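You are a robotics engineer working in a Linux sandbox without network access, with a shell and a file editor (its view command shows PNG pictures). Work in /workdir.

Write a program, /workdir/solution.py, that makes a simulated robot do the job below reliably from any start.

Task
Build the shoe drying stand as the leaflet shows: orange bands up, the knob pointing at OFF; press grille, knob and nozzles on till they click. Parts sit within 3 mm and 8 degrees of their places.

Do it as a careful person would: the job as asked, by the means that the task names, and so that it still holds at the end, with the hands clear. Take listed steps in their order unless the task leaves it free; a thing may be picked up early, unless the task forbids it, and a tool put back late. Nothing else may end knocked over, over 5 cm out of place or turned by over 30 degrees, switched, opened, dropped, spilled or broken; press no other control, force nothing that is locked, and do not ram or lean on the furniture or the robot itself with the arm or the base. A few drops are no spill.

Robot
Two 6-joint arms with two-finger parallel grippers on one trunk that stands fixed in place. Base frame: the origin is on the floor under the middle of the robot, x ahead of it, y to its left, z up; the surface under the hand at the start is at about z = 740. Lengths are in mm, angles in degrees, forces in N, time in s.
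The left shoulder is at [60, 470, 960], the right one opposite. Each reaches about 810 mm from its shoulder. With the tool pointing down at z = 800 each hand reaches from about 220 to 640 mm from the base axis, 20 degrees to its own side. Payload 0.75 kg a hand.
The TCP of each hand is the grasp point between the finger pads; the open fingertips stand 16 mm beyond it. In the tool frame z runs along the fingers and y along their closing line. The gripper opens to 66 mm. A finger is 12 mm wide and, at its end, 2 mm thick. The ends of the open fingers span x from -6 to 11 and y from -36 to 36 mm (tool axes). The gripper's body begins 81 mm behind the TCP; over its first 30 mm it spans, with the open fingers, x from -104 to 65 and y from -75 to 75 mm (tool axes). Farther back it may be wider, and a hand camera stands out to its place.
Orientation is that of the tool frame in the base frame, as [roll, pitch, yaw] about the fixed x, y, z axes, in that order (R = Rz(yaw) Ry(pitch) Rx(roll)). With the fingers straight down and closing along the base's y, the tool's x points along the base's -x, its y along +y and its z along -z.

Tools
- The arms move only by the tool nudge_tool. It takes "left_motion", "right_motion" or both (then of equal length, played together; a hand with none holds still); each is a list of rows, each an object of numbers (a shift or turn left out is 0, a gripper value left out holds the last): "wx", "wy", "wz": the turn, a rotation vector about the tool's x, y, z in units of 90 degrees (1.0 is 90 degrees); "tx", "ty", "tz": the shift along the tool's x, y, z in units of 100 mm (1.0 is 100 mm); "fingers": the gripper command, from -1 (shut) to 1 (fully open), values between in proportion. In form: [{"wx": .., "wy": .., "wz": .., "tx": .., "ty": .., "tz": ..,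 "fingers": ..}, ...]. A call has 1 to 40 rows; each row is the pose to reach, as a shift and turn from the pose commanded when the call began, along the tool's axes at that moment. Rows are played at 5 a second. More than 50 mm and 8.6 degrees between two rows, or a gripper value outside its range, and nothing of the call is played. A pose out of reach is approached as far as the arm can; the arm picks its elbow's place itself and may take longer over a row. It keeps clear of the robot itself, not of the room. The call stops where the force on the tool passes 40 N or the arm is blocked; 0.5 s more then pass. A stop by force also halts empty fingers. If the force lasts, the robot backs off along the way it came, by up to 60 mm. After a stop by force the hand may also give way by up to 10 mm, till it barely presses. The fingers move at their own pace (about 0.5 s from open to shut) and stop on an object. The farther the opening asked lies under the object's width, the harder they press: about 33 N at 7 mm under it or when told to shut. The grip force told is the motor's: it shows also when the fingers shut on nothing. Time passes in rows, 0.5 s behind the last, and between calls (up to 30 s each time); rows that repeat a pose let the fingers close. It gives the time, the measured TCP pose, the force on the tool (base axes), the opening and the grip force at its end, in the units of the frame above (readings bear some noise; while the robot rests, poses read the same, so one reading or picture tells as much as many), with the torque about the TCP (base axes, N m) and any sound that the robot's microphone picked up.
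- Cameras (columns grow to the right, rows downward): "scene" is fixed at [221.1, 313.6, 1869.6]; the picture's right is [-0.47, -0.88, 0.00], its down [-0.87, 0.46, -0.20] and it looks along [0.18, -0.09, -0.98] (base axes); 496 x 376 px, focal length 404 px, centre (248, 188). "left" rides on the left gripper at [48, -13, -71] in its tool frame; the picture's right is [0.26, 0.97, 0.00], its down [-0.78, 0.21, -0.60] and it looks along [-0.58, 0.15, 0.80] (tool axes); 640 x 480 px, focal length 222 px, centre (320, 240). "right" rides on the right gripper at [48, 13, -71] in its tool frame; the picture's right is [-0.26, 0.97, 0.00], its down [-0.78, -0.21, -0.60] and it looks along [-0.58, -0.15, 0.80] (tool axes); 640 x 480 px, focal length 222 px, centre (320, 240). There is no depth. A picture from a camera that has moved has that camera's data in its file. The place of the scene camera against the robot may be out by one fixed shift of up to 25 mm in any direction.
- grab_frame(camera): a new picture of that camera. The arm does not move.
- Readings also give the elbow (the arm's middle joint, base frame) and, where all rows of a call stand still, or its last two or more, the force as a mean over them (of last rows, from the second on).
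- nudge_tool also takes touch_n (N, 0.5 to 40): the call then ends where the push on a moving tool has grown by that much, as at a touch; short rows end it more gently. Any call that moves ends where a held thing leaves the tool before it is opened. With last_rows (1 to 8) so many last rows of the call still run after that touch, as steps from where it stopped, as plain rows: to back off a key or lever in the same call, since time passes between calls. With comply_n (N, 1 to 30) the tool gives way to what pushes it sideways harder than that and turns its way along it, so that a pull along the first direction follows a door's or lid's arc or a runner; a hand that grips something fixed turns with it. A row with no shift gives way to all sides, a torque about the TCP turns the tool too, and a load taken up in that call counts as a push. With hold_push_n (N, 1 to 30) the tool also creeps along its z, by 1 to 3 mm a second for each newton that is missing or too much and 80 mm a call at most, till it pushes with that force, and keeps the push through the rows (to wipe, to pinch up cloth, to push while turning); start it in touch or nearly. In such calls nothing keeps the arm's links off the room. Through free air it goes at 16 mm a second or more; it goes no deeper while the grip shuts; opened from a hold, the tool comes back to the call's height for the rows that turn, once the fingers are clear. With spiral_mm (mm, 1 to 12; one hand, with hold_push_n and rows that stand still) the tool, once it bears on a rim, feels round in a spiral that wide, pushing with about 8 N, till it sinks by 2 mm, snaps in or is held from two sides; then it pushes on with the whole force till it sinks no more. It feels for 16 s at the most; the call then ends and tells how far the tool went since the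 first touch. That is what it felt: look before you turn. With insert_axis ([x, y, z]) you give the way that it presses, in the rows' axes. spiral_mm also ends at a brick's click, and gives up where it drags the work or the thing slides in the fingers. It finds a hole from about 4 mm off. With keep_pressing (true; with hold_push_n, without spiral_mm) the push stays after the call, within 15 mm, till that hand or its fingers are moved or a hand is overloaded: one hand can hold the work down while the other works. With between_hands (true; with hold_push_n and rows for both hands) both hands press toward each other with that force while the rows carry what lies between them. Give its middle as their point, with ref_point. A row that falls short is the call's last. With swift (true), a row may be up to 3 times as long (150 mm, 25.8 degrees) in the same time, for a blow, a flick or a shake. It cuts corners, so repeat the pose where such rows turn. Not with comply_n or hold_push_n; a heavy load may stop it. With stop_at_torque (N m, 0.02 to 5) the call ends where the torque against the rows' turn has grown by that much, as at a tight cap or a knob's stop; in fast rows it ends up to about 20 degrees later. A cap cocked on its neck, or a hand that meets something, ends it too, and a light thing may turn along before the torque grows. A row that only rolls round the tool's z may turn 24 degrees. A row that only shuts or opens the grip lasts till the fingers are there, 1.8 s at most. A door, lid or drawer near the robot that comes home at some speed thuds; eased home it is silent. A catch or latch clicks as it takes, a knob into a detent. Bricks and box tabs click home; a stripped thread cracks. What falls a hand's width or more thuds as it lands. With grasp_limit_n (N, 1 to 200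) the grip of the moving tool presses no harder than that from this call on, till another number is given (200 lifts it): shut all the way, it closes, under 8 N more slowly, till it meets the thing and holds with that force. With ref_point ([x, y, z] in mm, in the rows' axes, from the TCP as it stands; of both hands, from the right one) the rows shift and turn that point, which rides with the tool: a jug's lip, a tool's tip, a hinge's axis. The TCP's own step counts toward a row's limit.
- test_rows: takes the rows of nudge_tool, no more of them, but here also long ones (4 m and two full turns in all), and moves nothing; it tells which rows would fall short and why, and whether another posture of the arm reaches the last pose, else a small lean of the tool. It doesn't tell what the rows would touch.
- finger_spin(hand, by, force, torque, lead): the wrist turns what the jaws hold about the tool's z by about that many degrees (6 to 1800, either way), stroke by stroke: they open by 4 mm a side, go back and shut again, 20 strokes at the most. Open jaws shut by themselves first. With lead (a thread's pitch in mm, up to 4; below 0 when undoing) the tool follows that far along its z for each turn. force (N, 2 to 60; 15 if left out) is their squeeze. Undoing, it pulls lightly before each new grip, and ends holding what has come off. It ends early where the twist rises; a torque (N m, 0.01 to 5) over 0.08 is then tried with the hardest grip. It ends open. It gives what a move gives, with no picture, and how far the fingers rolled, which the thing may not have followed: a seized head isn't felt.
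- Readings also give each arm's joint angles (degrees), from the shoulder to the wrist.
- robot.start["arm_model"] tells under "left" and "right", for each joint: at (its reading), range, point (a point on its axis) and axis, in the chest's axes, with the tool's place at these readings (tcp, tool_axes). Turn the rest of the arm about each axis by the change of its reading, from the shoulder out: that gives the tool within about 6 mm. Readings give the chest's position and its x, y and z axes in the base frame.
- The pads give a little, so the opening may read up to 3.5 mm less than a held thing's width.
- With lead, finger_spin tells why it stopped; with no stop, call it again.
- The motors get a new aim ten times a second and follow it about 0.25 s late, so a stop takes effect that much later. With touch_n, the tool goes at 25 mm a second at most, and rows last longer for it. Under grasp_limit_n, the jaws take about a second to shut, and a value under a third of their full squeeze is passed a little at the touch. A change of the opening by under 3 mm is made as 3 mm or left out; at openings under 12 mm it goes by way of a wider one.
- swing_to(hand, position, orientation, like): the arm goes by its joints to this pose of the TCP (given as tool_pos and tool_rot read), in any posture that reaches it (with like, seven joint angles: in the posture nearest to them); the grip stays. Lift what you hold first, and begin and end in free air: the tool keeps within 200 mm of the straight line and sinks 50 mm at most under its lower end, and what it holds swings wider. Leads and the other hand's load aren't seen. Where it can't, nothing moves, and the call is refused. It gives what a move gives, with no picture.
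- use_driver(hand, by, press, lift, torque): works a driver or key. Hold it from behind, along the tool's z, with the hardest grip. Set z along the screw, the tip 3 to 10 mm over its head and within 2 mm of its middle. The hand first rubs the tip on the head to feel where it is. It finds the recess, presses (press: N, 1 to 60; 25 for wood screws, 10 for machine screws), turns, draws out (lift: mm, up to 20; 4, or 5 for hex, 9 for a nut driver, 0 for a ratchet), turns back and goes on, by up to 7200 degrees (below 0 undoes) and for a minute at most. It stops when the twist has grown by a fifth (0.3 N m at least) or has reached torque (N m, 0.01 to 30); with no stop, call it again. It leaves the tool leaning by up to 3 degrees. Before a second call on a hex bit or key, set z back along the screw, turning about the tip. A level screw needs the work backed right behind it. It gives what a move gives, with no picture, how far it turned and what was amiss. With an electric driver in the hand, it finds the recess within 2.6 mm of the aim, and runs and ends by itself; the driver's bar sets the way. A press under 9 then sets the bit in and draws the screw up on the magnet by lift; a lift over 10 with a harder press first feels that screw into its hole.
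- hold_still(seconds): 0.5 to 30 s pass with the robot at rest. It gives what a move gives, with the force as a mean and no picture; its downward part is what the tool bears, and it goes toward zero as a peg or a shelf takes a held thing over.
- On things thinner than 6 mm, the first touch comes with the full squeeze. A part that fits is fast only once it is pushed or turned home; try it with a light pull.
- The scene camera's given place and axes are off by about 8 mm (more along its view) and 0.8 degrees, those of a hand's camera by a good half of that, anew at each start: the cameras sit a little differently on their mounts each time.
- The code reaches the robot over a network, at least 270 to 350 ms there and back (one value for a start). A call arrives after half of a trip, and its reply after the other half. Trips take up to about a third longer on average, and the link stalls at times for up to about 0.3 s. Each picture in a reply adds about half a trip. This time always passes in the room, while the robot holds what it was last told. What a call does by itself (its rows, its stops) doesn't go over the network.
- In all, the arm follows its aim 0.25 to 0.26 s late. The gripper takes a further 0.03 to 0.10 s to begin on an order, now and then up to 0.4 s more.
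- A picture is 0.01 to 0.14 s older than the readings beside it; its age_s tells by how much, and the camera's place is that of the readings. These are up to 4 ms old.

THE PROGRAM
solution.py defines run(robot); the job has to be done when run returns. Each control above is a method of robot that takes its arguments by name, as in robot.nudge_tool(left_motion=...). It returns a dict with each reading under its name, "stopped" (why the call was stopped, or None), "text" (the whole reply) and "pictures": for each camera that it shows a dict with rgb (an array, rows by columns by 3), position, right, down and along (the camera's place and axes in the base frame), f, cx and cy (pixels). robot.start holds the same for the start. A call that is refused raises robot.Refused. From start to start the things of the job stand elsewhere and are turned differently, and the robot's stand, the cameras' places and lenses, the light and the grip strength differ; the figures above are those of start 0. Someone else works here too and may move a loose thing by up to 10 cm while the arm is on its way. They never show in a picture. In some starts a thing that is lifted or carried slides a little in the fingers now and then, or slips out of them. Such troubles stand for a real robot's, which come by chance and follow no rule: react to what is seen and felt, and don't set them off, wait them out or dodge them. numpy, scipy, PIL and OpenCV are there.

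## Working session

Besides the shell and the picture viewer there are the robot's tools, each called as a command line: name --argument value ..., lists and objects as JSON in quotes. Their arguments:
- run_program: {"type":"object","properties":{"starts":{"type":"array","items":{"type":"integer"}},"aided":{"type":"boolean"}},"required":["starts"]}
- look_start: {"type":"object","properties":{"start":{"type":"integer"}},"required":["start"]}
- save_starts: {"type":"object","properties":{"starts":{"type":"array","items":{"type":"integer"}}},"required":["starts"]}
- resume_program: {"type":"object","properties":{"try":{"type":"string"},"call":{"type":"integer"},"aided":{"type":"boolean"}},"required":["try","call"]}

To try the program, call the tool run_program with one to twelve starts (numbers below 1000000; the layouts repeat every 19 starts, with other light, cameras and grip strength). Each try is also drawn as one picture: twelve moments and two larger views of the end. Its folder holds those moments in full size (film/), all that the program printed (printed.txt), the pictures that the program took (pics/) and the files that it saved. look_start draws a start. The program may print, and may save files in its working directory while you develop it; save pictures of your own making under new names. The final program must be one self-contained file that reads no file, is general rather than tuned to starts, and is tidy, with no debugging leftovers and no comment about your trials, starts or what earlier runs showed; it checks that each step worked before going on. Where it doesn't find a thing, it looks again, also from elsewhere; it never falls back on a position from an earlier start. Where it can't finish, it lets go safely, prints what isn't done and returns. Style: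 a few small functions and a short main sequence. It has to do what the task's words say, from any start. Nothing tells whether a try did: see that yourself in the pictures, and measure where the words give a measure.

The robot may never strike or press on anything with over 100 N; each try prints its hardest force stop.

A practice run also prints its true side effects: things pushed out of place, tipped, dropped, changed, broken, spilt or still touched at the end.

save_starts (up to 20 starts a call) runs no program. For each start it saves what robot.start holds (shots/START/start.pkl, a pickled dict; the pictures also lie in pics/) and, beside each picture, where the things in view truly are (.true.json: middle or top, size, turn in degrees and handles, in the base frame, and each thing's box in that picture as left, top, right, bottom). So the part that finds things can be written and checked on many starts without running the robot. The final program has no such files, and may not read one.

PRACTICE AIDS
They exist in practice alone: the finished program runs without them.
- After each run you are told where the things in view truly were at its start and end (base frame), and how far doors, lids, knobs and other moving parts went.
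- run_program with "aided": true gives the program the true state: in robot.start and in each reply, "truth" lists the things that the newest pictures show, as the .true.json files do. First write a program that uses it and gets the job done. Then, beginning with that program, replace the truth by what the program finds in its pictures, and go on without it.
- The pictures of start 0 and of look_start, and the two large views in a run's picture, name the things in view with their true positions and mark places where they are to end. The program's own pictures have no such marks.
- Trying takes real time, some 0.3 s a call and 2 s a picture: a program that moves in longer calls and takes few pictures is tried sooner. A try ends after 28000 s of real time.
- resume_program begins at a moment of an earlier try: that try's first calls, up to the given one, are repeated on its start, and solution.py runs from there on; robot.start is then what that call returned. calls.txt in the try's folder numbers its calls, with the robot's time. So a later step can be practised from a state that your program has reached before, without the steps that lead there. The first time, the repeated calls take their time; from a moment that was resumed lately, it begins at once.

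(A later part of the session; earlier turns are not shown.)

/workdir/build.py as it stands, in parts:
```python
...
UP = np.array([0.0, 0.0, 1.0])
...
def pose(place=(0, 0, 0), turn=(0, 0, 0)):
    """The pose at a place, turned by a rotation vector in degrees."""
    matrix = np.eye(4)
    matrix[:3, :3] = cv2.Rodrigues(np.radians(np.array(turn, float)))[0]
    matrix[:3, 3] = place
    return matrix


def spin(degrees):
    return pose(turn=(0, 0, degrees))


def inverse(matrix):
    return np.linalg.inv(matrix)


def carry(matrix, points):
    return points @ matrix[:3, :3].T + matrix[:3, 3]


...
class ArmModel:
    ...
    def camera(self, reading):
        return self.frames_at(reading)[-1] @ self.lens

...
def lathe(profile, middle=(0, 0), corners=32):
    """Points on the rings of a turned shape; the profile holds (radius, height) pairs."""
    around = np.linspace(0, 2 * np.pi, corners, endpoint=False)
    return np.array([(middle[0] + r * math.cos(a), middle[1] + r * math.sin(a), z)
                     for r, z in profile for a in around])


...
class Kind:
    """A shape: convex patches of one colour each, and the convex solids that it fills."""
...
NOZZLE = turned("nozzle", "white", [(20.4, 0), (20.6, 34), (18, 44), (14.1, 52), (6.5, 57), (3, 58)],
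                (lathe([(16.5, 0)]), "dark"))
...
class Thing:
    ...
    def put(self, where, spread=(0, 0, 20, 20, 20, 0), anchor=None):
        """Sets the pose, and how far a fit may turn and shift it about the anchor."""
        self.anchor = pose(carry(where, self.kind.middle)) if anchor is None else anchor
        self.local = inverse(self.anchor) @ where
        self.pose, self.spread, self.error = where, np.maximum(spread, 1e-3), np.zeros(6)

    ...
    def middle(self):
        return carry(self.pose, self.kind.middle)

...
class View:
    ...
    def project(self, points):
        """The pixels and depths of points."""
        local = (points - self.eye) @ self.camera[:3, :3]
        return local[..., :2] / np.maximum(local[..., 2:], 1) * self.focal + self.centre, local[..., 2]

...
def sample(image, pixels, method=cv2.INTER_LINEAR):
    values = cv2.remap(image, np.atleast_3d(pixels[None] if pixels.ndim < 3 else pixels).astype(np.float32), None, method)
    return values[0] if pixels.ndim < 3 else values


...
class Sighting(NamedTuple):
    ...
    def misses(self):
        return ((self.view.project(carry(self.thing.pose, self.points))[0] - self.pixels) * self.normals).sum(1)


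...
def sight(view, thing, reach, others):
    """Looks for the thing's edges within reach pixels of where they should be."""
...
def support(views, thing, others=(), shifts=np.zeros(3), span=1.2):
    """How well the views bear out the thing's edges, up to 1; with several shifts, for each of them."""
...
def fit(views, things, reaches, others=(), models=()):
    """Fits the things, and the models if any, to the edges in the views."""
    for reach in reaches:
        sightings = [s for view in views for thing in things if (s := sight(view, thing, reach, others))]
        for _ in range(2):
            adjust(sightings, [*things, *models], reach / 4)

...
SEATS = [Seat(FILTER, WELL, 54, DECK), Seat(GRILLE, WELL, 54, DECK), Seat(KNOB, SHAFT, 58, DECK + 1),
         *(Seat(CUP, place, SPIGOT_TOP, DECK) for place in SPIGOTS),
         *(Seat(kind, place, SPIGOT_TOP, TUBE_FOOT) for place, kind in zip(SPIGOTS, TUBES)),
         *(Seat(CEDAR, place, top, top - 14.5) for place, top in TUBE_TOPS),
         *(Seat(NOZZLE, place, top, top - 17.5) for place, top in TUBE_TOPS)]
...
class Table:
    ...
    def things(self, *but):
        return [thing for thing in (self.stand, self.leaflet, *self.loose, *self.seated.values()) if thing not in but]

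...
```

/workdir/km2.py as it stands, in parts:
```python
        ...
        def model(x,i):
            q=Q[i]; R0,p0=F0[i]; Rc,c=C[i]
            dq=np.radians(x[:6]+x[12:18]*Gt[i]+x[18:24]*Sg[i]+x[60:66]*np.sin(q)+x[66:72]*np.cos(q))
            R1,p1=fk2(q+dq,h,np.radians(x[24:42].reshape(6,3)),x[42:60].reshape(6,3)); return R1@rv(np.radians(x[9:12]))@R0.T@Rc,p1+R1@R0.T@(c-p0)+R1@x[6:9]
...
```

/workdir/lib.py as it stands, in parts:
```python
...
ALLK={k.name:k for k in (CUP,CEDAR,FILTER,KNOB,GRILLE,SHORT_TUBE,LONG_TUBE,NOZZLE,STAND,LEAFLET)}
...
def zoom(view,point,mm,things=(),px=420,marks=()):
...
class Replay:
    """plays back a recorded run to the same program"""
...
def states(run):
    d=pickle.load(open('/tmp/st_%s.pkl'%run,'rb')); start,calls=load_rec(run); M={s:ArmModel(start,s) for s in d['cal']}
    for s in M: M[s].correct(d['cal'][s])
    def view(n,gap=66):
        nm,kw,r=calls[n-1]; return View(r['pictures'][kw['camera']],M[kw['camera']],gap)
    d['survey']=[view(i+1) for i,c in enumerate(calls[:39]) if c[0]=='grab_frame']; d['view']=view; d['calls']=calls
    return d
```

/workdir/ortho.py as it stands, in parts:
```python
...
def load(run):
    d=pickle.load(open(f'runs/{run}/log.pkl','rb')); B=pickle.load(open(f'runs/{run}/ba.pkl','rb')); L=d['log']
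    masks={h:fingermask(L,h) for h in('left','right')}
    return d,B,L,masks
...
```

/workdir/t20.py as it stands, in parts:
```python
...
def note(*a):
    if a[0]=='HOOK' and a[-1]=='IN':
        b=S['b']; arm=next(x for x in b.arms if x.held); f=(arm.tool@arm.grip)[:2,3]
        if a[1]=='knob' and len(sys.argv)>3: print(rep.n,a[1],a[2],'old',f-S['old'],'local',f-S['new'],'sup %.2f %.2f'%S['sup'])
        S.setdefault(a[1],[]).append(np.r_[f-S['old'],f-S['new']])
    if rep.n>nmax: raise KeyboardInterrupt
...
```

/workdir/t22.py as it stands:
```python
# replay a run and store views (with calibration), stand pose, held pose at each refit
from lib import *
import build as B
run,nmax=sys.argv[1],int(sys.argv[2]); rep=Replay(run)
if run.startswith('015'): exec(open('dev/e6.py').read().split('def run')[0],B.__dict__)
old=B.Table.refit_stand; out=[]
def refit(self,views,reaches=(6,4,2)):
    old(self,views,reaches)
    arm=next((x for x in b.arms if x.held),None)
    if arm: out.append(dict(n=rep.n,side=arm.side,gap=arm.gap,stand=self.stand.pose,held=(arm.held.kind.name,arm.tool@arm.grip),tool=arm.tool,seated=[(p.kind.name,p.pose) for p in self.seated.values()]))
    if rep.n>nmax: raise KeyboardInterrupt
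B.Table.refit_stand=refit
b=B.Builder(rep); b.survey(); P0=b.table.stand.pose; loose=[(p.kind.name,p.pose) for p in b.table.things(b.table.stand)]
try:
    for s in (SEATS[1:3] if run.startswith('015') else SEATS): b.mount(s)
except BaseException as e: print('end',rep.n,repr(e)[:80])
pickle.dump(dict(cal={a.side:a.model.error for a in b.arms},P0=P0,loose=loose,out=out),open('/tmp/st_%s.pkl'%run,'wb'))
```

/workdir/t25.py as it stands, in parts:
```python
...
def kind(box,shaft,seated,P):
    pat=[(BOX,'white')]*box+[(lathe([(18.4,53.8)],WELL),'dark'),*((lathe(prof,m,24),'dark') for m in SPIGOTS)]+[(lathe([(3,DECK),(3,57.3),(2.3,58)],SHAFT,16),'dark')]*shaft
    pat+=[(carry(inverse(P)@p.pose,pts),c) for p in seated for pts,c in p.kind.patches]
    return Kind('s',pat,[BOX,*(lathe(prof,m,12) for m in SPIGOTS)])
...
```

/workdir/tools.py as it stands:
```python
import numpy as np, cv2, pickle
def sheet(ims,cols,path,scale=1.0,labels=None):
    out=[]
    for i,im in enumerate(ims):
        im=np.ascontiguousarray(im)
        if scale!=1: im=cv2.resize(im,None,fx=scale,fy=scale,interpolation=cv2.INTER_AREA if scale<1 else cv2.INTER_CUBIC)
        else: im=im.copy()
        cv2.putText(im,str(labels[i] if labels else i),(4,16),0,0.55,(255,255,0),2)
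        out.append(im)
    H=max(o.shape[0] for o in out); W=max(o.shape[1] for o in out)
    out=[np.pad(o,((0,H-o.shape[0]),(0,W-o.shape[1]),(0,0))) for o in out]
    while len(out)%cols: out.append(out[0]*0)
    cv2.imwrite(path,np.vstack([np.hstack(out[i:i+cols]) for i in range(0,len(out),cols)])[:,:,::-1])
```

View /workdir/runs/016_start27/film.png

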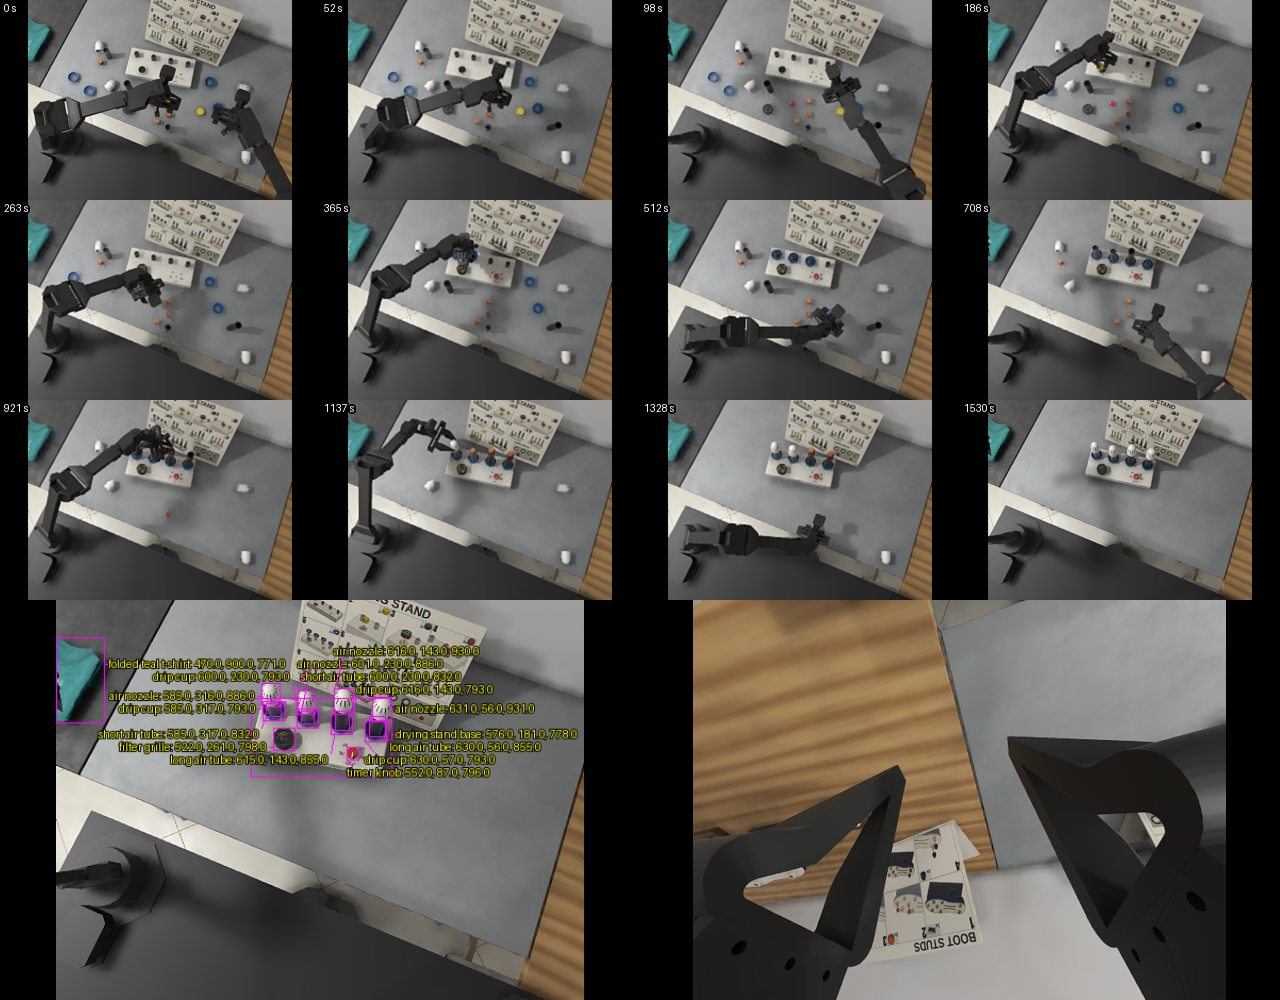

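```bash
cd /workdir && for k in 25 27; do grep -E "HOOK nozzle|===== nozzle|tilt" runs/016_start$k/log.txt | awk '/===== nozzle/{f=1} f' | awk '/tilt/{t=$4" "$5" "$6; next} {print $0, "|", t}' | cut -c1-130 | head -28; echo; done
```

```text
378 t910 ===== nozzle left True 1.24 18.00 72.00 | 
389 t940 HOOK nozzle 0 [6.5 0.4 8.8] [-1.  -2.4  5.1] [ 0.4 -2.4 -0.4] FAIL | -80 0.00 6.50
395 t952 HOOK nozzle 0 [ 6.3 -2.   9.6] [-0.1 -2.2  3.9] [ 0.3 -1.8  0.6] FAIL | -80 0.00 6.86
401 t965 HOOK nozzle 1.30 [6.  0.  9.2] [ 0.3  1.1 -0.2] [ 1.9 -1.3 -1. ] FAIL | -80 0.00 6.99
407 t977 HOOK nozzle -1.30 [ 6.9 -0.4  9.1] [-0.9 -2.   4.5] [ 0.6 -3.1  0.5] FAIL | -80 0.00 6.93
413 t990 HOOK nozzle 2.40 [6.7 0.7 8.9] [-1.4 -0.3  7.3] [0.6 1.6 0.2] FAIL | -80 0.00 6.97
419 t1002 HOOK nozzle -2.40 [ 6.9 -4.  10.4] [-1.  -4.2  5.7] [ 0.4 -3.5  0.9] FAIL | -80 0.00 7.02
425 t1015 HOOK nozzle 0 [6.1 0.  9.3] [-1.  -1.2  3.5] [-0.4 -0.1 -4.7] IN | -80 0.00 6.66
431 t1024 ===== nozzle left True 0.90 45.00 45.00 | -80 0.00 6.66
443 t1058 HOOK nozzle 0 [ 4.1 -1.1  7.5] [ 1.5 -1.3  5.5] [4.5 1.8 1.6] FAIL | 120 0.00 6.03
449 t1070 HOOK nozzle 0 [2.6 1.6 7. ] [1.7 0.4 5.9] [2.6 1.7 2.5] FAIL | 120 0.83 5.17
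455 t1083 HOOK nozzle 1.30 [ 3.8  1.3 12.3] [-4.5 -0.3  5. ] [-6.2  0.3  1.7] FAIL | -40 1.98 4.02
461 t1096 HOOK nozzle -1.30 [ 3.5 -1.5 11.2] [-2.6 -2.   4.4] [-2.4 -1.8  0.5] FAIL | -20 3.13 2.87
467 t1108 HOOK nozzle 2.40 [5.1 1.3 9.1] [-1.2  1.2  0.5] [-2.  -2.5  0.1] FAIL | -20 2.96 3.04
473 t1121 HOOK nozzle -2.40 [ 3.2 -2.5  6.1] [-0.7 -2.1  3.6] [-0.8 -1.8 -3.8] IN | 120 0.23 5.77
481 t1133 ===== nozzle right False 4.52 39.00 39.00 | 120 0.23 5.77
497 t1168 ===== nozzle left True 0.90 45.00 45.00 | 120 0.23 5.77
512 t1212 HOOK nozzle 0 [4.5 0.7 7.5] [-1.   1.4  6.7] [2.9 1.2 4.2] FAIL | -160 0.26 5.74
518 t1224 HOOK nozzle 0 [5.  0.4 6.6] [-3.  -2.   5.7] [-2.8 -3.7  2.8] FAIL | 0 1.05 5.02
524 t1237 HOOK nozzle 1.30 [5.9 0.9 8.2] [-2.3 -1.4  4.1] [-3.4 -2.1  3.5] FAIL | 0 0.73 5.38
530 t1250 HOOK nozzle -1.30 [ 3.5 -0.7  8.2] [-0.8  1.   6.1] [ 2.1 -0.1  3.4] FAIL | -160 1.18 4.82
536 t1262 HOOK nozzle 2.40 [6.2 3.1 7.1] [-3.  -0.   6.2] [-3.1 -1.1  3.4] FAIL | 0 1.55 4.61
542 t1274 HOOK nozzle -2.40 [ 5.5 -3.   6.7] [-0.6 -2.6 -0.3] [-2.5 -3.   1. ] FAIL | 0 2.10 4.09
548 t1286 HOOK nozzle 0 [ 3.5 -0.5  7.4] [-3.1  0.5  1.1] [ 0.3  0.4 -3.6] IN | -140 0.00 6.11
556 t1299 ===== nozzle left True 0.06 0.63 0.00 | -140 0.00 6.11
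577 t1336 ===== nozzle right False 2.52 0.00 0.00 | -140 0.00 6.11
590 t1367 ===== nozzle left True 1.02 27.00 63.00 | -140 0.00 6.11
603 t1408 HOOK nozzle 0 [4.1 0.1 8.3] [-4.   0.3  1. ] [-0.9  1.1 -4.6] IN | -120 0.00 6.60

483 t1036 ===== nozzle left True 1.36 9.00 81.00 | 
498 t1074 HOOK nozzle 0 [ 4.5 -0.   9.2] [ 4.  -0.2  7.4] [3.4 0.6 4. ] FAIL | 120 0.28 5.77
504 t1087 HOOK nozzle 0 [ 3.8 -2.3 16. ] [-3.9 -1.9 15.2] [-4.2 -0.3  3.8] FAIL | -60 0.66 5.48
510 t1099 HOOK nozzle 1.30 [ 4.7 -0.2 15. ] [-3.2  0.6  5. ] [-4.1  2.8  2.5] FAIL | -60 0.67 5.48
516 t1112 HOOK nozzle -1.30 [ 5.4 -1.9 15. ] [-2.6 -3.  14.6] [-3.7 -1.2  3. ] FAIL | -60 0.33 5.81
522 t1124 HOOK nozzle 2.40 [5.3 3.2 8.5] [3.  0.5 5.7] [3.6 1.8 2.8] FAIL | 120 0.33 5.68
528 t1137 HOOK nozzle -2.40 [ 5.1 -1.8  8.5] [ 3.7 -2.8  6.5] [ 4.2 -2.1  3.2] FAIL | 120 0.45 5.56
534 t1149 HOOK nozzle 0 [ 3.8 -0.4  8.4] [ 3.4 -0.8  7.5] [ 3.5 -0.2  3.9] FAIL | 120 0.68 5.32
546 t1172 ===== nozzle left True 3.95 10.00 90.00 | 120 0.68 5.32
559 t1210 HOOK nozzle 0 [ 5.6 -0.8  6.8] [-0.6 -1.1  3. ] [ 0.2 -0.7 -3.9] IN | 120 0.23 6.03
569 t1226 ===== nozzle left True 1.36 27.00 63.00 | 120 0.23 6.03
581 t1258 HOOK nozzle 0 [ 3.7 -0.7  8.8] [-2.1 -0.6 -0.5] [ 0.6 -0.1 -3.2] FAIL | -140 0.47 5.55
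589 t1270 ===== nozzle right False 3.77 13.42 9.00 | -140 0.47 5.55
603 t1304 ===== nozzle left True 1.04 27.00 63.00 | -140 0.47 5.55
617 t1346 HOOK nozzle 0 [7.6 1.  9.9] [-3.3 -0.9  0.1] [ 0.2 -0.3 -2.9] FAIL | -160 0.94 5.08
623 t1358 HOOK nozzle 0 [ 4.5 -1.5 11.3] [-3.5 -0.6 -0.4] [-0.2 -0.7 -2.3] FAIL | -140 0.02 6.68
629 t1371 HOOK nozzle 1.30 [ 4.4  1.4 10.3] [-3.3  1.2 -1.1] [-1.2  0.4 -2.8] FAIL | -140 0.12 6.19
635 t1384 HOOK nozzle -1.30 [ 4.9 -2.  11.3] [-0.8 -1.4  1.2] [ 0.4 -2.1 -2.1] FAIL | -140 0.15 6.08
641 t1397 HOOK nozzle 2.40 [4.5 1.  9. ] [-2.6  1.3  2.4] [-0.6  0.5 -2.1] FAIL | -140 0.14 6.11
647 t1409 HOOK nozzle -2.40 [ 3.6 -3.3  9.9] [-1.3 -1.8  3.1] [ 1.  -2.6 -3.3] IN | -140 0.17 5.99
655 t1422 ===== nozzle right False 2.63 9.00 9.00 | -140 0.17 5.99
669 t1453 ===== nozzle left True 1.09 27.00 63.00 | -140 0.17 5.99
682 t1495 HOOK nozzle 0 [ 5.6 -0.6 11.8] [-1.6 -2.1 11.1] [-0.1 -1.  -0. ] FAIL | -160 1.00 6.01
688 t1508 HOOK nozzle 0 [ 4.  -1.6  9.1] [-2.7 -0.4 -0.6] [-0.7 -0.4 -4.1] IN | -160 4.53 2.97
```

```bash
cd /workdir && awk '/===== cedar/{f=1} /===== nozzle/{f=0} f' runs/016_start27/log.txt | grep -E "on seat|pressed|down|=====" | cut -c1-120 | tail -26; echo; grep -B4 "TROUBLE" runs/016_start24/log.txt | cut -c1-120; grep "search" runs/016_start24/log.txt | tail -4 | sed 's/np.float64//g' | cut -c1-120; grep "HOOK drip" runs/016_start24/log.txt | head -7
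```

```text
397 t891 pressed 5 False 2.85
399 t894 pressed 10 False 2.64
401 t898 pressed 16 False 2.52
404 t902 on seat [0.56 0.56 0.56 0.26 0.35] [1.72 3.51 0.27]
404 t902 ===== cedar insert left True 4.54 39.26 39.00
416 t917 down 2.83
418 t921 pressed 5 False 3.06
420 t925 pressed 10 False 3.48
422 t928 pressed 16 False 2.54
425 t932 on seat [0.57 0.56 0.55 0.37 0.33] [1.21 1.12 0.39]
425 t932 ===== cedar insert left True 2.69 51.00 51.00
438 t959 down 3.48
440 t963 pressed 5 False -0.22
443 t966 on seat [0.55 0.55 0.33 0.23 0.34] [2.07 3.52 0.26]
443 t966 ===== cedar insert left True 5.18 57.26 57.00
452 t979 down 3.14
454 t983 pressed 5 False 2.11
456 t987 pressed 10 False 3.78
458 t991 pressed 16 False 6.62
461 t994 on seat [0.53 0.54 0.27 0.18 0.27] [2.41 2.96 0.51]
461 t994 ===== cedar insert left True 5.51 57.25 57.00
474 t1021 down 5.48
476 t1025 pressed 5 False 3.39
478 t1028 pressed 10 False 3.18
480 t1032 pressed 16 False 2.69
483 t1036 on seat [0.55 0.55 0.24 0.15 0.33] [2.78 2.67 0.74]

104 t265 on seat [0.66 0.66 0.47 0.26] [ 0.27 -1.15  1.15]
104 t265 ===== drip cup right True 1.01 39.00 39.00
107 t278 refit [0.   0.3  0.43] 0.85
109 t280 refit [-0.   -1.24  2.81] -0.00
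109 t280 TROUBLE the drip cup is not where it was
--
277 t690 pressed 5 False 0.65
280 t693 on seat [0.74 0.33 0.32 0.24 0.25 0.19 0.17 0.24] [1.72 0.9  0.73]
280 t693 ===== short tube left True 0.02 0.00 0.00
283 t708 refit [ 0.    0.18 -0.31] 0.14
283 t708 TROUBLE the short tube is not where it was
--
324 t824 on seat [ 0.04  0.04  0.01 -0.05 -0.07 -0.09 -0.07 -0.09] [0.66 0.14 1.29]
324 t824 search short tube [np.float64(0.59), np.float64(0.47), np.float64(0.45), np.float64(0.29), np.float64(0.27), np
324 t824 ===== short tube left True 0.02 0.00 0.00
327 t855 refit [ 0.    0.72 -0.47] 0.18
327 t855 TROUBLE the short tube is not where it was
39 t112 search grille [(0.84), (0.58), (0.42), (0.4), (0.4), (0.36)] 0
151 t399 search drip cup [(0.92), (0.32), (0.31), (0.25), (0.24), (0.23)] 0
324 t824 search short tube [(0.59), (0.47), (0.45), (0.29), (0.27), (0.26)] 0
364 t969 search short tube [(0.58), (0.44), (0.43), (0.37), (0.35), (0.27)] 0
164 t437 HOOK drip cup 0 [ 3.9 -1.   8. ] [-1.1 -0.6  0.9] [-0.9 -0.  -2.1] FAIL
170 t449 HOOK drip cup 0 [ 4.4 -0.7  7.9] [-0.7 -0.2  0.9] [-1.3 -0.4 -1. ] FAIL
176 t461 HOOK drip cup 1.30 [3.5 1.7 9.5] [-1.6  0.6  0.8] [-0.7 -0.2 -2.3] FAIL
182 t473 HOOK drip cup -1.30 [ 4.  -2.   8.1] [-1.1 -0.7  1.2] [-0.4 -0.1 -2.5] FAIL
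188 t485 HOOK drip cup 2.40 [3.5 2.8 9.6] [-1.1  0.7  0.7] [-1.  -0.1 -2.2] FAIL
194 t497 HOOK drip cup -2.40 [ 3.3 -1.7  8.5] [-0.7 -0.6  0.3] [-1.  -0.4 -1.8] FAIL
200 t509 HOOK drip cup 0 [ 4.  -0.3  8.8] [-0.5 -0.6  0.4] [ 0.2 -0.5 -6.3] IN
```

```bash
cd /workdir && python - <<'E'
s=open('t22.py').read()
s=s.replace("def refit(self,views,reaches=(6,4,2)):\n    old(self,views,reaches)","def refit(self,views,seat,*a):\n    old(self,views,seat,*a)").replace("out.append(dict(n=rep.n,","out.append(dict(seat=SEATS.index(seat),n=rep.n,")
open('t22.py','w').write(s)
E
(python t22.py 016_start25 9999; python t22.py 016_start21 9999) | grep end & (python t22.py 016_start27 9999;python t22.py 016_start24 9999) | grep end; wait
cat > t28.py <<'E'
from lib import *
ims=[]
for a in sys.argv[1:]:
    run,n=a.split(':'); d=states(run); o=min(d['out'],key=lambda o:abs(o['n']-int(n))); v=d['view'](o['n'],o['gap'])
    held=Thing(ALLK[o['held'][0]],o['held'][1]); S=[Thing(ALLK[k],P) for k,P in o['seated']]
    c=held.pose[:3,3]-UP*5; S=[s for s in S if math.dist(s.middle[:2],c[:2])<40]
    ims.append(zoom(v,c,75,[held,*S],px=480))
while len(ims)%3: ims.append(ims[0]*0)
cv2.imwrite('/tmp/a.png',np.vstack([np.hstack(ims[i:i+3]) for i in range(0,len(ims),3)])[...,::-1])
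E
python t28.py 016_start25:386 016_start25:440 016_start25:515 016_start27:495 016_start27:519 016_start27:620
```

```text
(no output)
```

View /tmp/a.png

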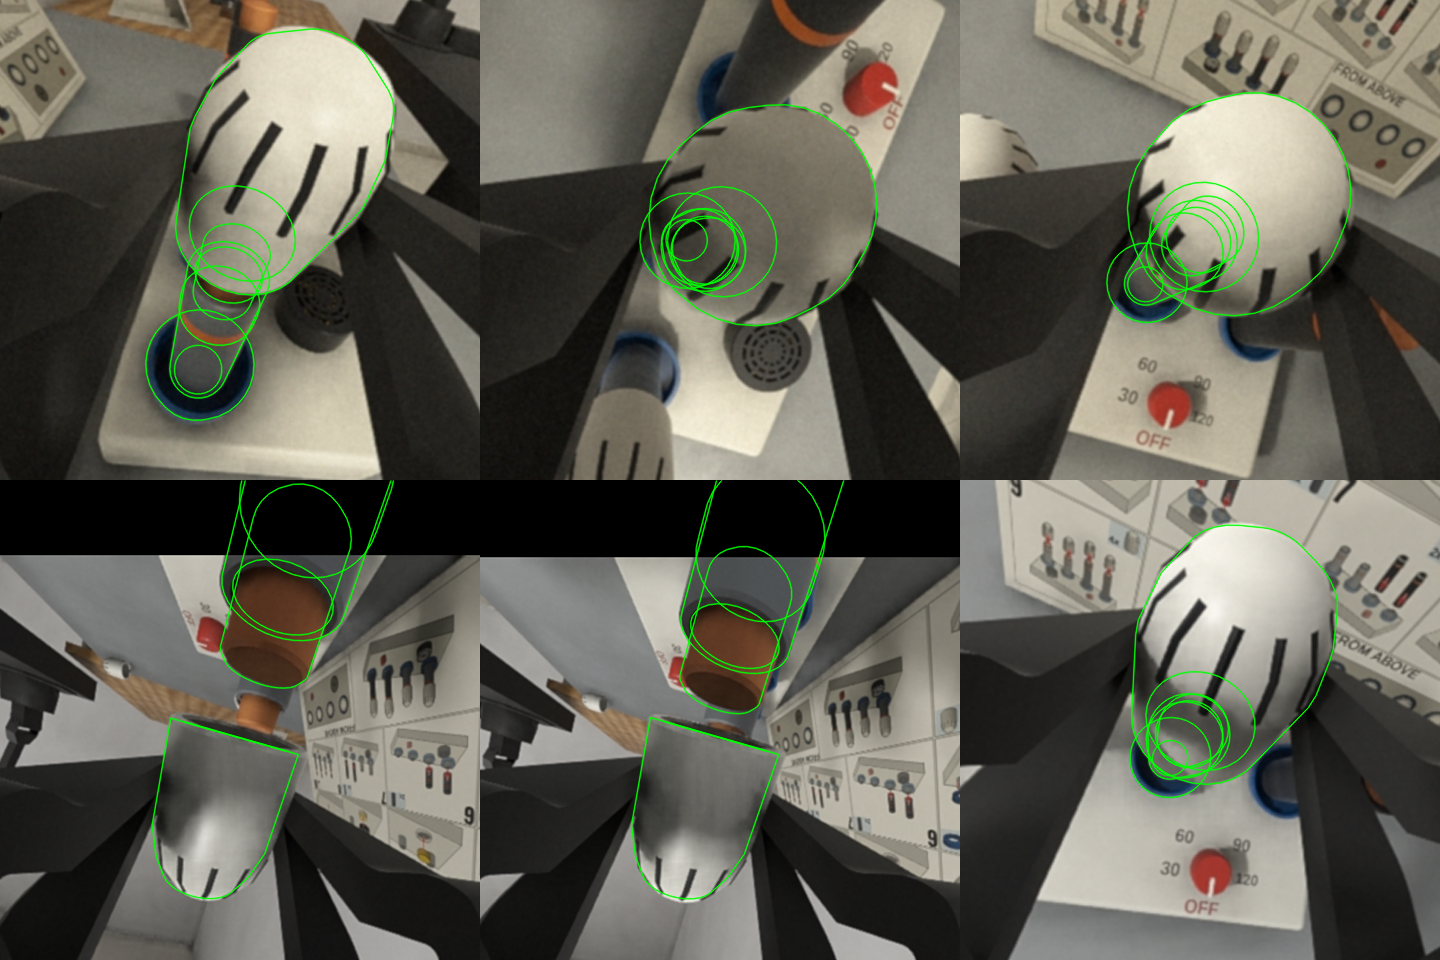

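```bash
cd /workdir
for k in 21 24 25 27; do awk '/===== nozzle/{f=1; print $4,$5,$6,$8,$9} f&&/in hand/{ if(c++<3) print "   ",$0} /===== nozzle/{c=0} ' runs/016_start$k/log.txt | grep -A2 True | grep -v '^--' | sed 's/t[0-9]* in hand//' | awk '/nozzle/{printf "\n%s",$0;next}{$1="";printf " |%s",$0}' | cut -c1-170; done
```

```text
nozzle left True 33.00 57.00 | [-0.15 0.3 0.34] [-0.87 -0.3 -0.11] 0.71 0 0
nozzle left True 45.00 45.00 | [-0.54 -0.68 0.52] [-0.05 0.8 0.38] 0.65 0 0
nozzle right False 33.00 33.00
nozzle left True 33.00 57.00 | [ 0.07 -12.51 0.26] [ 6.62 -0.61 -3.64] 0.59 6 -12
nozzle right True 9.00 81.00 | [0.41 2.42 1.31] [-0.81 -0.01 0.16] 0.64 0 0

nozzle left True 27.00 63.00 | [-0.27 -7.61 -0.56] [ 1.16 -0.18 -2.9 ] 0.38 6 25 | [-0.2 -3.73 0.02] [-0.08 0.06 -0.96] 0.39 6 25
nozzle left True 51.00 39.00 | [-0.21 -0.67 -0.56] [-0.01 0.65 1.15] 0.46 6 25 | [ 0.16 -2.35 0.16] [-0.33 -0.25 -0.56] 0.37 6 25
nozzle left True 2.94 0.00
nozzle left True 18.00 72.00 | [-0.02 -0.07 0.54] [ 0.18 0.31 -0.46] 0.63 0 0
nozzle left True 39.00 51.00 | [-0.5 -0.59 -0.38] [-0.59 0.48 -0.14] 0.61 0 0

nozzle left True 18.00 72.00 | [0.19 1.05 0.07] [-0.6 0.82 1.76] 0.69 0 0 | [ 0.08 -0.14 0. ] [ 0.82 0.15 -0.29] 0.69 0 0
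nozzle left True 45.00 45.00 | [-0.67 3.63 -0.76] [0.5 0.27 1.3 ] 0.56 0 0 | [-0.05 0.5 0.07] [-0.24 -0.01 -0.24] 0.61 0 0
nozzle left True 45.00 45.00 | [-0.15 4.16 -0.7 ] [-0.8 -2.41 1.84] 0.43 6 25 | [-0.25 -1.9 -0.09] [-0.87 -0.63 -0.49] 0.59 0 0
nozzle left True 0.63 0.00
nozzle right False 0.00 0.00 | [ 0.18 -1.43 0.39] [-1.03 0.17 0.48] 0.52 6 25
nozzle left True 27.00 63.00 | [ -0.09 -13.86 0.17] [ 5.49 -0.17 -2.45] 0.40 6 25

nozzle left True 9.00 81.00 | [-0.08 -6.53 0.45] [-4.55 -0.53 0.33] 0.58 6 0 | [-0.06 0.07 -0.12] [ 0.23 0.21 -0.1 ] 0.64 0 0
nozzle left True 10.00 90.00 | [-0.07 -5.2 -0.49] [1.3 0.53 0.4 ] 0.66 0 0
nozzle left True 27.00 63.00 | [ 0.03 -2.1 -0.09] [-0.92 -0.16 1. ] 0.62 0 0
nozzle right False 13.42 9.00
nozzle left True 27.00 63.00 | [0.84 0.77 1.85] [ 0.93 0.07 -0.26] 0.53 6 25 | [-0.13 -4.25 0.5 ] [ 1.22 0.26 -1.66] 0.56 0 0
nozzle left True 27.00 63.00 | [ 0.31 -16.7 0.98] [ 6.43 0.1 -2.58] 0.44 6 25 | [0.19 2.05 0.68] [-0.14 0.3 -0.08] 0.52 6 25
```

```bash
cd /workdir && grep -n -E "in hand \[ *-?[0-9.]+ +-1[236]\." runs/016_start2[157]/log.txt | cut -c1-120; cat > t29.py <<'E'
from lib import *
ims=[]
for a in sys.argv[1:]:
    run,n=a.split(':'); d=states(run); o=min(d['out'],key=lambda o:abs(o['n']-int(n))); v=d['view'](o['n'],o['gap'])
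    held=Thing(ALLK[o['held'][0]],o['held'][1])
    ims.append(zoom(v,held.middle,45,[held],px=400))
    C=d['calls']; k=max(i+1 for i in range(o['n']-1) if C[i][0]=='grab_frame'); v2=d['view'](k,56)
    ims.append(zoom(v2,carry(v2.camera@inverse(v2.model.lens),np.array([0,0,25.])),55,px=400))
cv2.imwrite('/tmp/a.png',np.vstack([np.hstack(ims[0::2]),np.hstack(ims[1::2])])[...,::-1])
E
python t29.py $(grep -E "in hand \[ *-?[0-9.]+ +-1[236]\." runs/016_start2[157]/log.txt | sed -E 's/runs.(016_start..).log.txt:([0-9]+).*/\1:\2/'); grep -A12 -E "in hand \[ *-?[0-9.]+ +-12\." runs/016_start21/log.txt | cut -c1-120
```

```text
runs/016_start21/log.txt:232:412 t993 in hand [  0.07 -12.51   0.26] [ 6.62 -0.61 -3.64] 0.59 6 -12
runs/016_start25/log.txt:325:600 t1398 in hand [ -0.09 -13.86   0.17] [ 5.49 -0.17 -2.45] 0.40 6 25
runs/016_start27/log.txt:365:679 t1484 in hand [  0.31 -16.7    0.98] [ 6.43  0.1  -2.58] 0.44 6 25
412 t993 in hand [  0.07 -12.51   0.26] [ 6.62 -0.61 -3.64] 0.59 6 -12
412 t993 stand [ 0.64 -0.73  1.23] 0.76
415 t1003 HOOK nozzle 0 [ 5.4 -1.3 10.7] [ 0.9 -0.4 10.2] [ 0.2 -0.9 -4.2] IN
416 t1004 down 12.07
418 t1008 pressed 16 False 5.45
419 t1011    >> heard: snap
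420 t1012 pressed 22 True -0.87
423 t1016 on seat [0.56 0.51 0.52 0.12 0.11 0.18] [ 1.   -0.18  1.66]
423 t1016 ===== nozzle right True 2.04 9.00 81.00
426 t1030 refit [-0.36 -0.03 -0.06] 0.73
428 t1033 refit [-0.42 -0.37  0.16] 0.64
431 t1039 closed [-0.36  0.17 -1.26] 38.20
431 t1039 tilt -160 1.06 5.57
```

View /tmp/a.png

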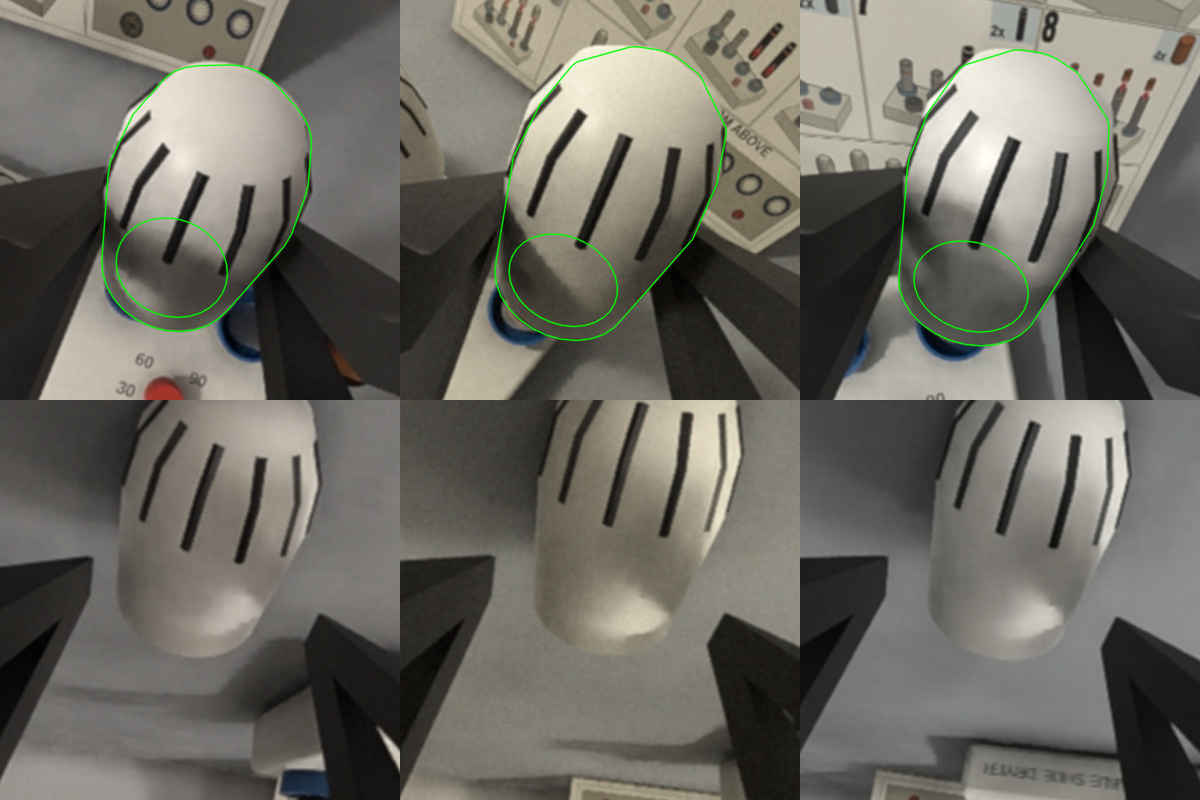

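```bash
cd /workdir && cat > t30.py <<'E'
# collect pick views of nozzles with poses via replay
from lib import *
import build as B
run=sys.argv[1]; rep=Replay(run); out=[]; oldfit=B.fit
def fit2(views,things,reaches,others=(),models=()):
    oldfit(views,things,reaches,others,models)
    if reaches==(6,4,2) and len(views)==1 and sys._getframe(1).f_code.co_name=='pick': out.append((rep.n,things[0].kind.name,things[0].pose,views[0].gap,[(t.kind.name,t.pose) for t in others if t is not things[0]]))
B.fit=fit2
B.run(rep); pickle.dump(out,open('/tmp/pk_%s.pkl'%run,'wb'))
E
(python t30.py 016_start25; python t30.py 016_start21) >/dev/null & (python t30.py 016_start27;python t30.py 016_start24) >/dev/null; wait
cat > t31.py <<'E'
from lib import *
D=[]
for k in (21,24,25,27):
    run='016_start%d'%k; d=states(run)
    for n,name,P,gap,oth in pickle.load(open('/tmp/pk_%s.pkl'%run,'rb')):
        if name=='nozzle' and abs(P[2,2])<.3: D.append((d['view'](n,gap),P))
print(len(D))
zs=np.array([0,1.5,8,15,22,28,34,39,44,48,52,55,57,58.]); prof=np.c_[np.interp(zs,[0,34,44,52,57,58],[20.4,20.6,18,14.1,6.5,3]),zs]
for it in range(5):
    K=Kind('n',[(lathe(prof),'white')],[lathe(prof,corners=16)]); R=[]
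    class T(Thing): any_shade=True
    for i in range(0,len(D),2):
        vs=[D[i][0],D[i+1][0]]; t=T(K,D[i+1][1]); t.put(t.pose,(0,0,5,3,3,.3)); fit(vs,[t],(4,3,2))
        for v in vs:
            s=sight(v,t,4,())
            if s is None: continue
            m=s.misses(); u,z=v.project(carry(t.pose,s.points)); rad=s.points*(1,1,0); r=np.linalg.norm(rad,axis=1); rad/=r[:,None]
            J=np.stack([((v.project(carry(t.pose,s.points+d*.1))[0]-u)*s.normals).sum(1)*10 for d in (rad,UP)],1)
            R+=list(np.c_[s.points[:,2],r,J,-m])
    R=np.array(R); j=np.linalg.norm(R[:,None,[1,0]]-prof,axis=2).argmin(1); msg=''
    for i in range(len(prof)):
        A=R[j==i][:,2:]
        if len(A)<15: continue
        x=np.zeros(2)
        for _ in range(10):
            w=1/(1+((A[:,:2]@x-A[:,2])/.7)**2); x=np.linalg.solve((A[:,:2].T*w)@A[:,:2]+np.diag([20,200 if 0<zs[i]<50 else 40]),(A[:,:2].T*w)@A[:,2])
        prof[i]+=x; msg+=' (%.1f %.1f)n%d'%(*prof[i],len(A))
    if it in(0,4): print(msg)
pickle.dump(prof,open('/tmp/prof.pkl','wb'))
ims=[]
zz=np.arange(-2,60,.25); aa=np.radians(np.arange(-90,90,.75))
for i in (1,7,13,19,25,31):
    v=D[i][0]; t=T(K,D[i][1]); t.put(t.pose,(0,0,5,3,3,.3)); fit([v,D[i-1][0]],[t],(4,3,2)); e=carry(inverse(t.pose),v.eye); a0=math.atan2(e[1],e[0])
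    r=np.interp(zz,prof[:,1],prof[:,0])+.3; P=np.dstack([r[:,None]*np.cos(aa+a0),r[:,None]*np.sin(aa+a0),zz[:,None]+0*aa])
    im=np.clip(sample(v.rgb,v.project(carry(t.pose,P))[0]),0,255).astype(np.uint8).copy()
    for z in range(0,60,10): im[int((z+2)*4),::6]=(0,255,0)
    im[::6,::40]=(255,0,0); ims.append(im[::-1])
cv2.imwrite('/tmp/a.png',np.hstack(ims)[...,::-1])
E
python t31.py
```

```text
Traceback (most recent call last):
  File "/workdir/t30.py", line 9, in <module>
    B.run(rep); pickle.dump(out,open('/tmp/pk_%s.pkl'%run,'wb'))
    ~~~~~^^^^^
  File "/workdir/build.py", line 1261, in run
    builder.mount(seat)
    ~~~~~~~~~~~~~^^^^^^
  File "/workdir/build.py", line 1240, in mount
    part = self.choose(seat)
  File "/workdir/build.py", line 1063, in choose
    table.take_stock(self.look_around(), seat)
                     ~~~~~~~~~~~~~~~~^^
  File "/workdir/build.py", line 1051, in look_around
    views.append(arm.look())
                 ~~~~~~~~^^
  File "/workdir/build.py", line 745, in look
    return View(self.call(self.robot.grab_frame, camera=self.side)["pictures"][self.side], self.model, self.gap)
                ~~~~~~~~~~~~~~~~~~~~~~~~~~~~~~~~~~~~~~~~~~~~~~~~~~~~~~~~~~~~~~^^^^^^^^^^^
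KeyError: 'right'
Traceback (most recent call last):
  File "/workdir/t31.py", line 5, in <module>
    for n,name,P,gap,oth in pickle.load(open('/tmp/pk_%s.pkl'%run,'rb')):
                                        ~~~~^^^^^^^^^^^^^^^^^^^^^^^^^^^
FileNotFoundError: [Errno 2] No such file or directory: '/tmp/pk_016_start21.pkl'
```

View /tmp/a.png

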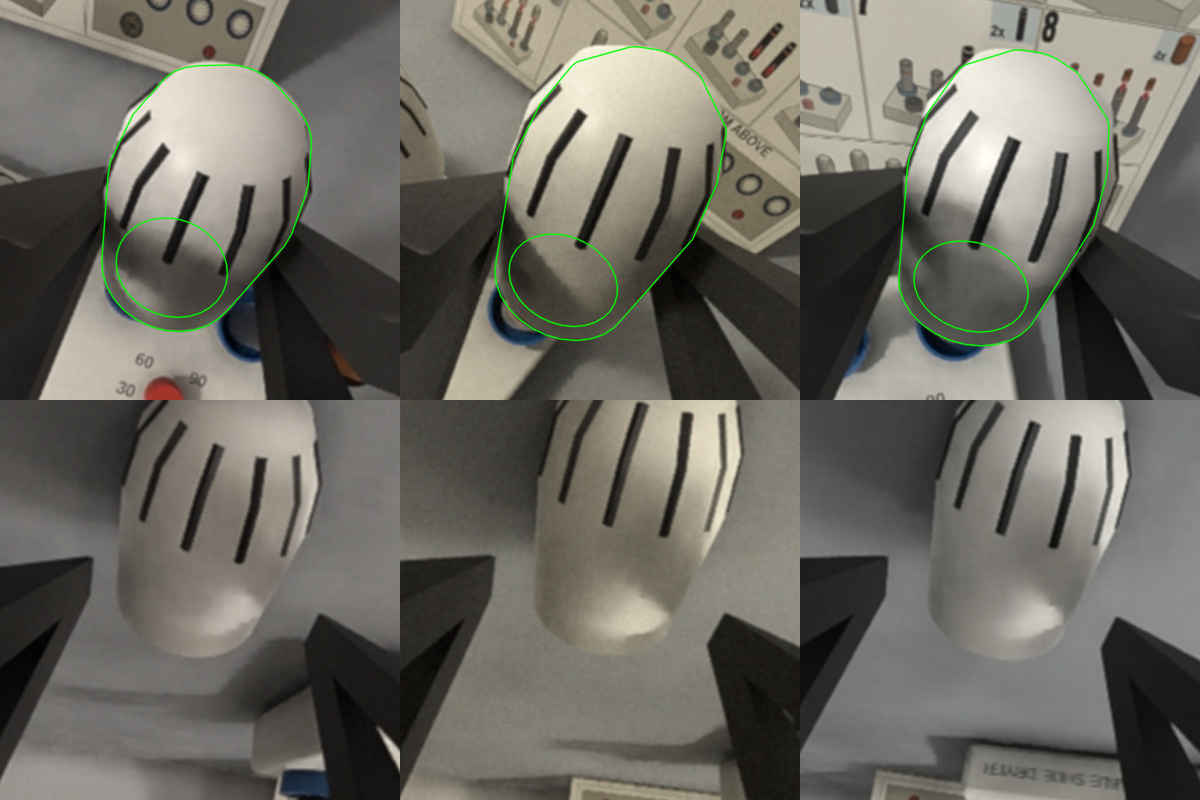

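```bash
cd /workdir && rm /tmp/a.png; ls /tmp/pk_*; sed -i 's/for k in (21,24,25,27):/for k in (24,25,27):/; s/for i in (1,7,13,19,25,31):/for i in (1,5,9,15,19,25):/' t31.py; python t31.py
```

```text
/tmp/pk_016_start24.pkl
/tmp/pk_016_start25.pkl
/tmp/pk_016_start27.pkl
36
 (20.4 0.1)n830 (20.5 1.5)n113 (20.6 8.0)n203 (20.6 15.0)n240 (20.6 22.0)n239 (20.6 28.0)n231 (20.4 34.0)n286 (19.1 39.0)n207 (18.0 44.0)n264 (16.0 48.0)n185 (13.6 52.5)n373 (10.0 55.4)n102 (6.7 56.9)n152 (3.0 57.9)n80
 (20.4 0.1)n748 (20.6 1.5)n192 (20.6 8.0)n204 (20.6 15.0)n213 (20.6 22.0)n230 (20.6 28.0)n258 (20.1 33.9)n268 (18.8 39.0)n206 (17.9 44.0)n272 (16.0 48.0)n276 (12.5 53.6)n290 (10.8 55.1)n229 (6.5 56.7)n100 (3.1 57.8)n91
```

View /tmp/a.png

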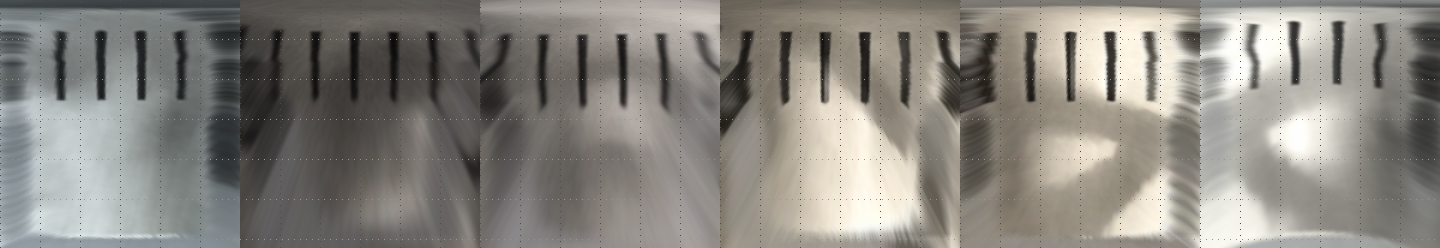

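```bash
cd /workdir && cat > t32.py <<'E'
from lib import *
D=[]
for k in (24,25,27):
    run='016_start%d'%k; d=states(run)
    for n,name,P,gap,oth in pickle.load(open('/tmp/pk_%s.pkl'%run,'rb')):
        if name=='nozzle' and abs(P[2,2])<.3: D.append((d['view'](n,gap),P))
class T(Thing): any_shade=True
def kinds(prof,slot,w):
    S=np.array([(r,s,z) for r,z in slot for s in(-w,w)])
    return [Kind('n',[(lathe(prof),'white'),*((carry(spin(ph+t),S[i:i+4]),'dark') for t in range(0,360,30) for i in(0,2))],[lathe(prof,corners=16)]) for ph in range(0,30,2)]
prof=np.array([(20.4,0),(20.6,34),(18,44),(14.1,52),(6.5,57),(3,58)]); slot=np.array([(20.8,34.5),(18.4,44),(14.5,52)]); w=1.1
pairs=[([D[i][0],D[i+1][0]],D[i+1][1]) for i in range(0,len(D),2)]; ph=[None]*len(pairs)
for it in range(5):
    K=kinds(prof,slot,w); R=[]; sc=[]
    for i,(vs,P) in enumerate(pairs):
        if it==0:
            best=max(((support(vs,T(k,P@pose((0,0,dz)))),j,dz) for j,k in enumerate(K) for dz in(-3,-1.5,0,1.5,3))); ph[i]=best[1]; P=P@pose((0,0,best[2]))
        t=T(K[ph[i]],P); t.put(P,(5,5,5,3,3,.3)); fit(vs,[t],(4,3,2)); pairs[i]=(vs,t.pose); sc.append(support(vs,t))
        for v in vs:
            s=sight(v,t,3,())
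            m=s.misses(); u,z=v.project(carry(t.pose,s.points)); rad=s.points*(1,1,0); r=np.linalg.norm(rad,axis=1); rad/=r[:,None]
            a=(np.degrees(np.arctan2(rad[:,1],rad[:,0]))-2*ph[i]+15)%30-15; tang=np.cross(UP,rad)*np.sign(a)[:,None]
            J=np.stack([((v.project(carry(t.pose,s.points+d*.1))[0]-u)*s.normals).sum(1)*10 for d in (rad,UP,tang)],1)
            isslot=(r>np.interp(s.points[:,2],prof[:,1],prof[:,0])+.05)&(s.points[:,2]>33)&(s.points[:,2]<53)
            R+=list(np.c_[s.points[:,2],isslot,J,-m])
    R=np.array(R); n=len(prof); A=np.zeros((len(R),2*n+7))
    for j in range(n):
        b=np.interp(R[:,0],prof[:,1],np.eye(n)[j])*(1-R[:,1]); A[:,2*j]=b*R[:,2]; A[:,2*j+1]=b*R[:,3]
    for j in range(3):
        b=np.interp(R[:,0],slot[:,1],np.eye(3)[j])*R[:,1]; A[:,2*n+2*j]=b*R[:,2]; A[:,2*n+2*j+1]=b*R[:,3]
    A[:,-1]=R[:,1]*R[:,4]; x=np.zeros(A.shape[1]); pr=np.full(len(x),30.); pr[1]=1e5
    for _ in range(10):
        ww=1/(1+((A@x-R[:,5])/.6)**2); x=np.linalg.solve((A.T*ww)@A+np.diag(pr),(A.T*ww)@R[:,5])
    prof=prof+x[:2*n].reshape(-1,2); slot=slot+x[2*n:-1].reshape(-1,2); w+=x[-1]
    slot[:,0]=np.maximum(slot[:,0],np.interp(slot[:,1],prof[:,1],prof[:,0])+.15)
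    print(prof.round(1).tolist(),slot.round(1).tolist(),'%.2f'%w,'sup %.2f %.2f'%(np.mean(sc),min(sc)))
K=kinds(prof,slot,w)
cv2.imwrite('/tmp/a.png',np.hstack([zoom(pairs[i][0][1],carry(pairs[i][1],NOZZLE.middle),42,[T(K[ph[i]],pairs[i][1])],px=400) for i in (0,4,9,12)])[...,::-1])
E
rm -f /tmp/a.png; python t32.py
```

```text
[[20.4, 0.0], [20.6, 33.7], [17.9, 44.1], [13.9, 52.3], [6.7, 57.0], [3.0, 58.0]] [[20.6, 34.5], [18.4, 44.1], [14.3, 52.0]] 0.99 sup 0.64 0.23
[[20.4, 0.0], [20.7, 33.4], [17.9, 44.1], [13.8, 52.7], [6.8, 57.1], [3.1, 58.0]] [[20.5, 34.5], [18.4, 44.3], [14.2, 52.0]] 0.97 sup 0.67 0.23
[[20.4, 0.0], [20.7, 33.2], [17.9, 44.1], [13.5, 53.1], [7.0, 57.1], [3.1, 58.1]] [[20.5, 34.5], [18.4, 44.4], [14.2, 52.0]] 0.96 sup 0.68 0.22
[[20.5, 0.0], [20.7, 33.0], [17.9, 44.1], [13.2, 53.6], [7.1, 57.0], [3.1, 58.1]] [[20.5, 34.5], [18.3, 44.7], [14.2, 52.0]] 0.96 sup 0.69 0.23
[[20.5, 0.0], [20.7, 32.8], [18.0, 44.1], [13.0, 53.9], [7.2, 57.0], [3.1, 58.1]] [[20.5, 34.5], [18.3, 44.8], [14.1, 52.0]] 0.96 sup 0.70 0.23
```

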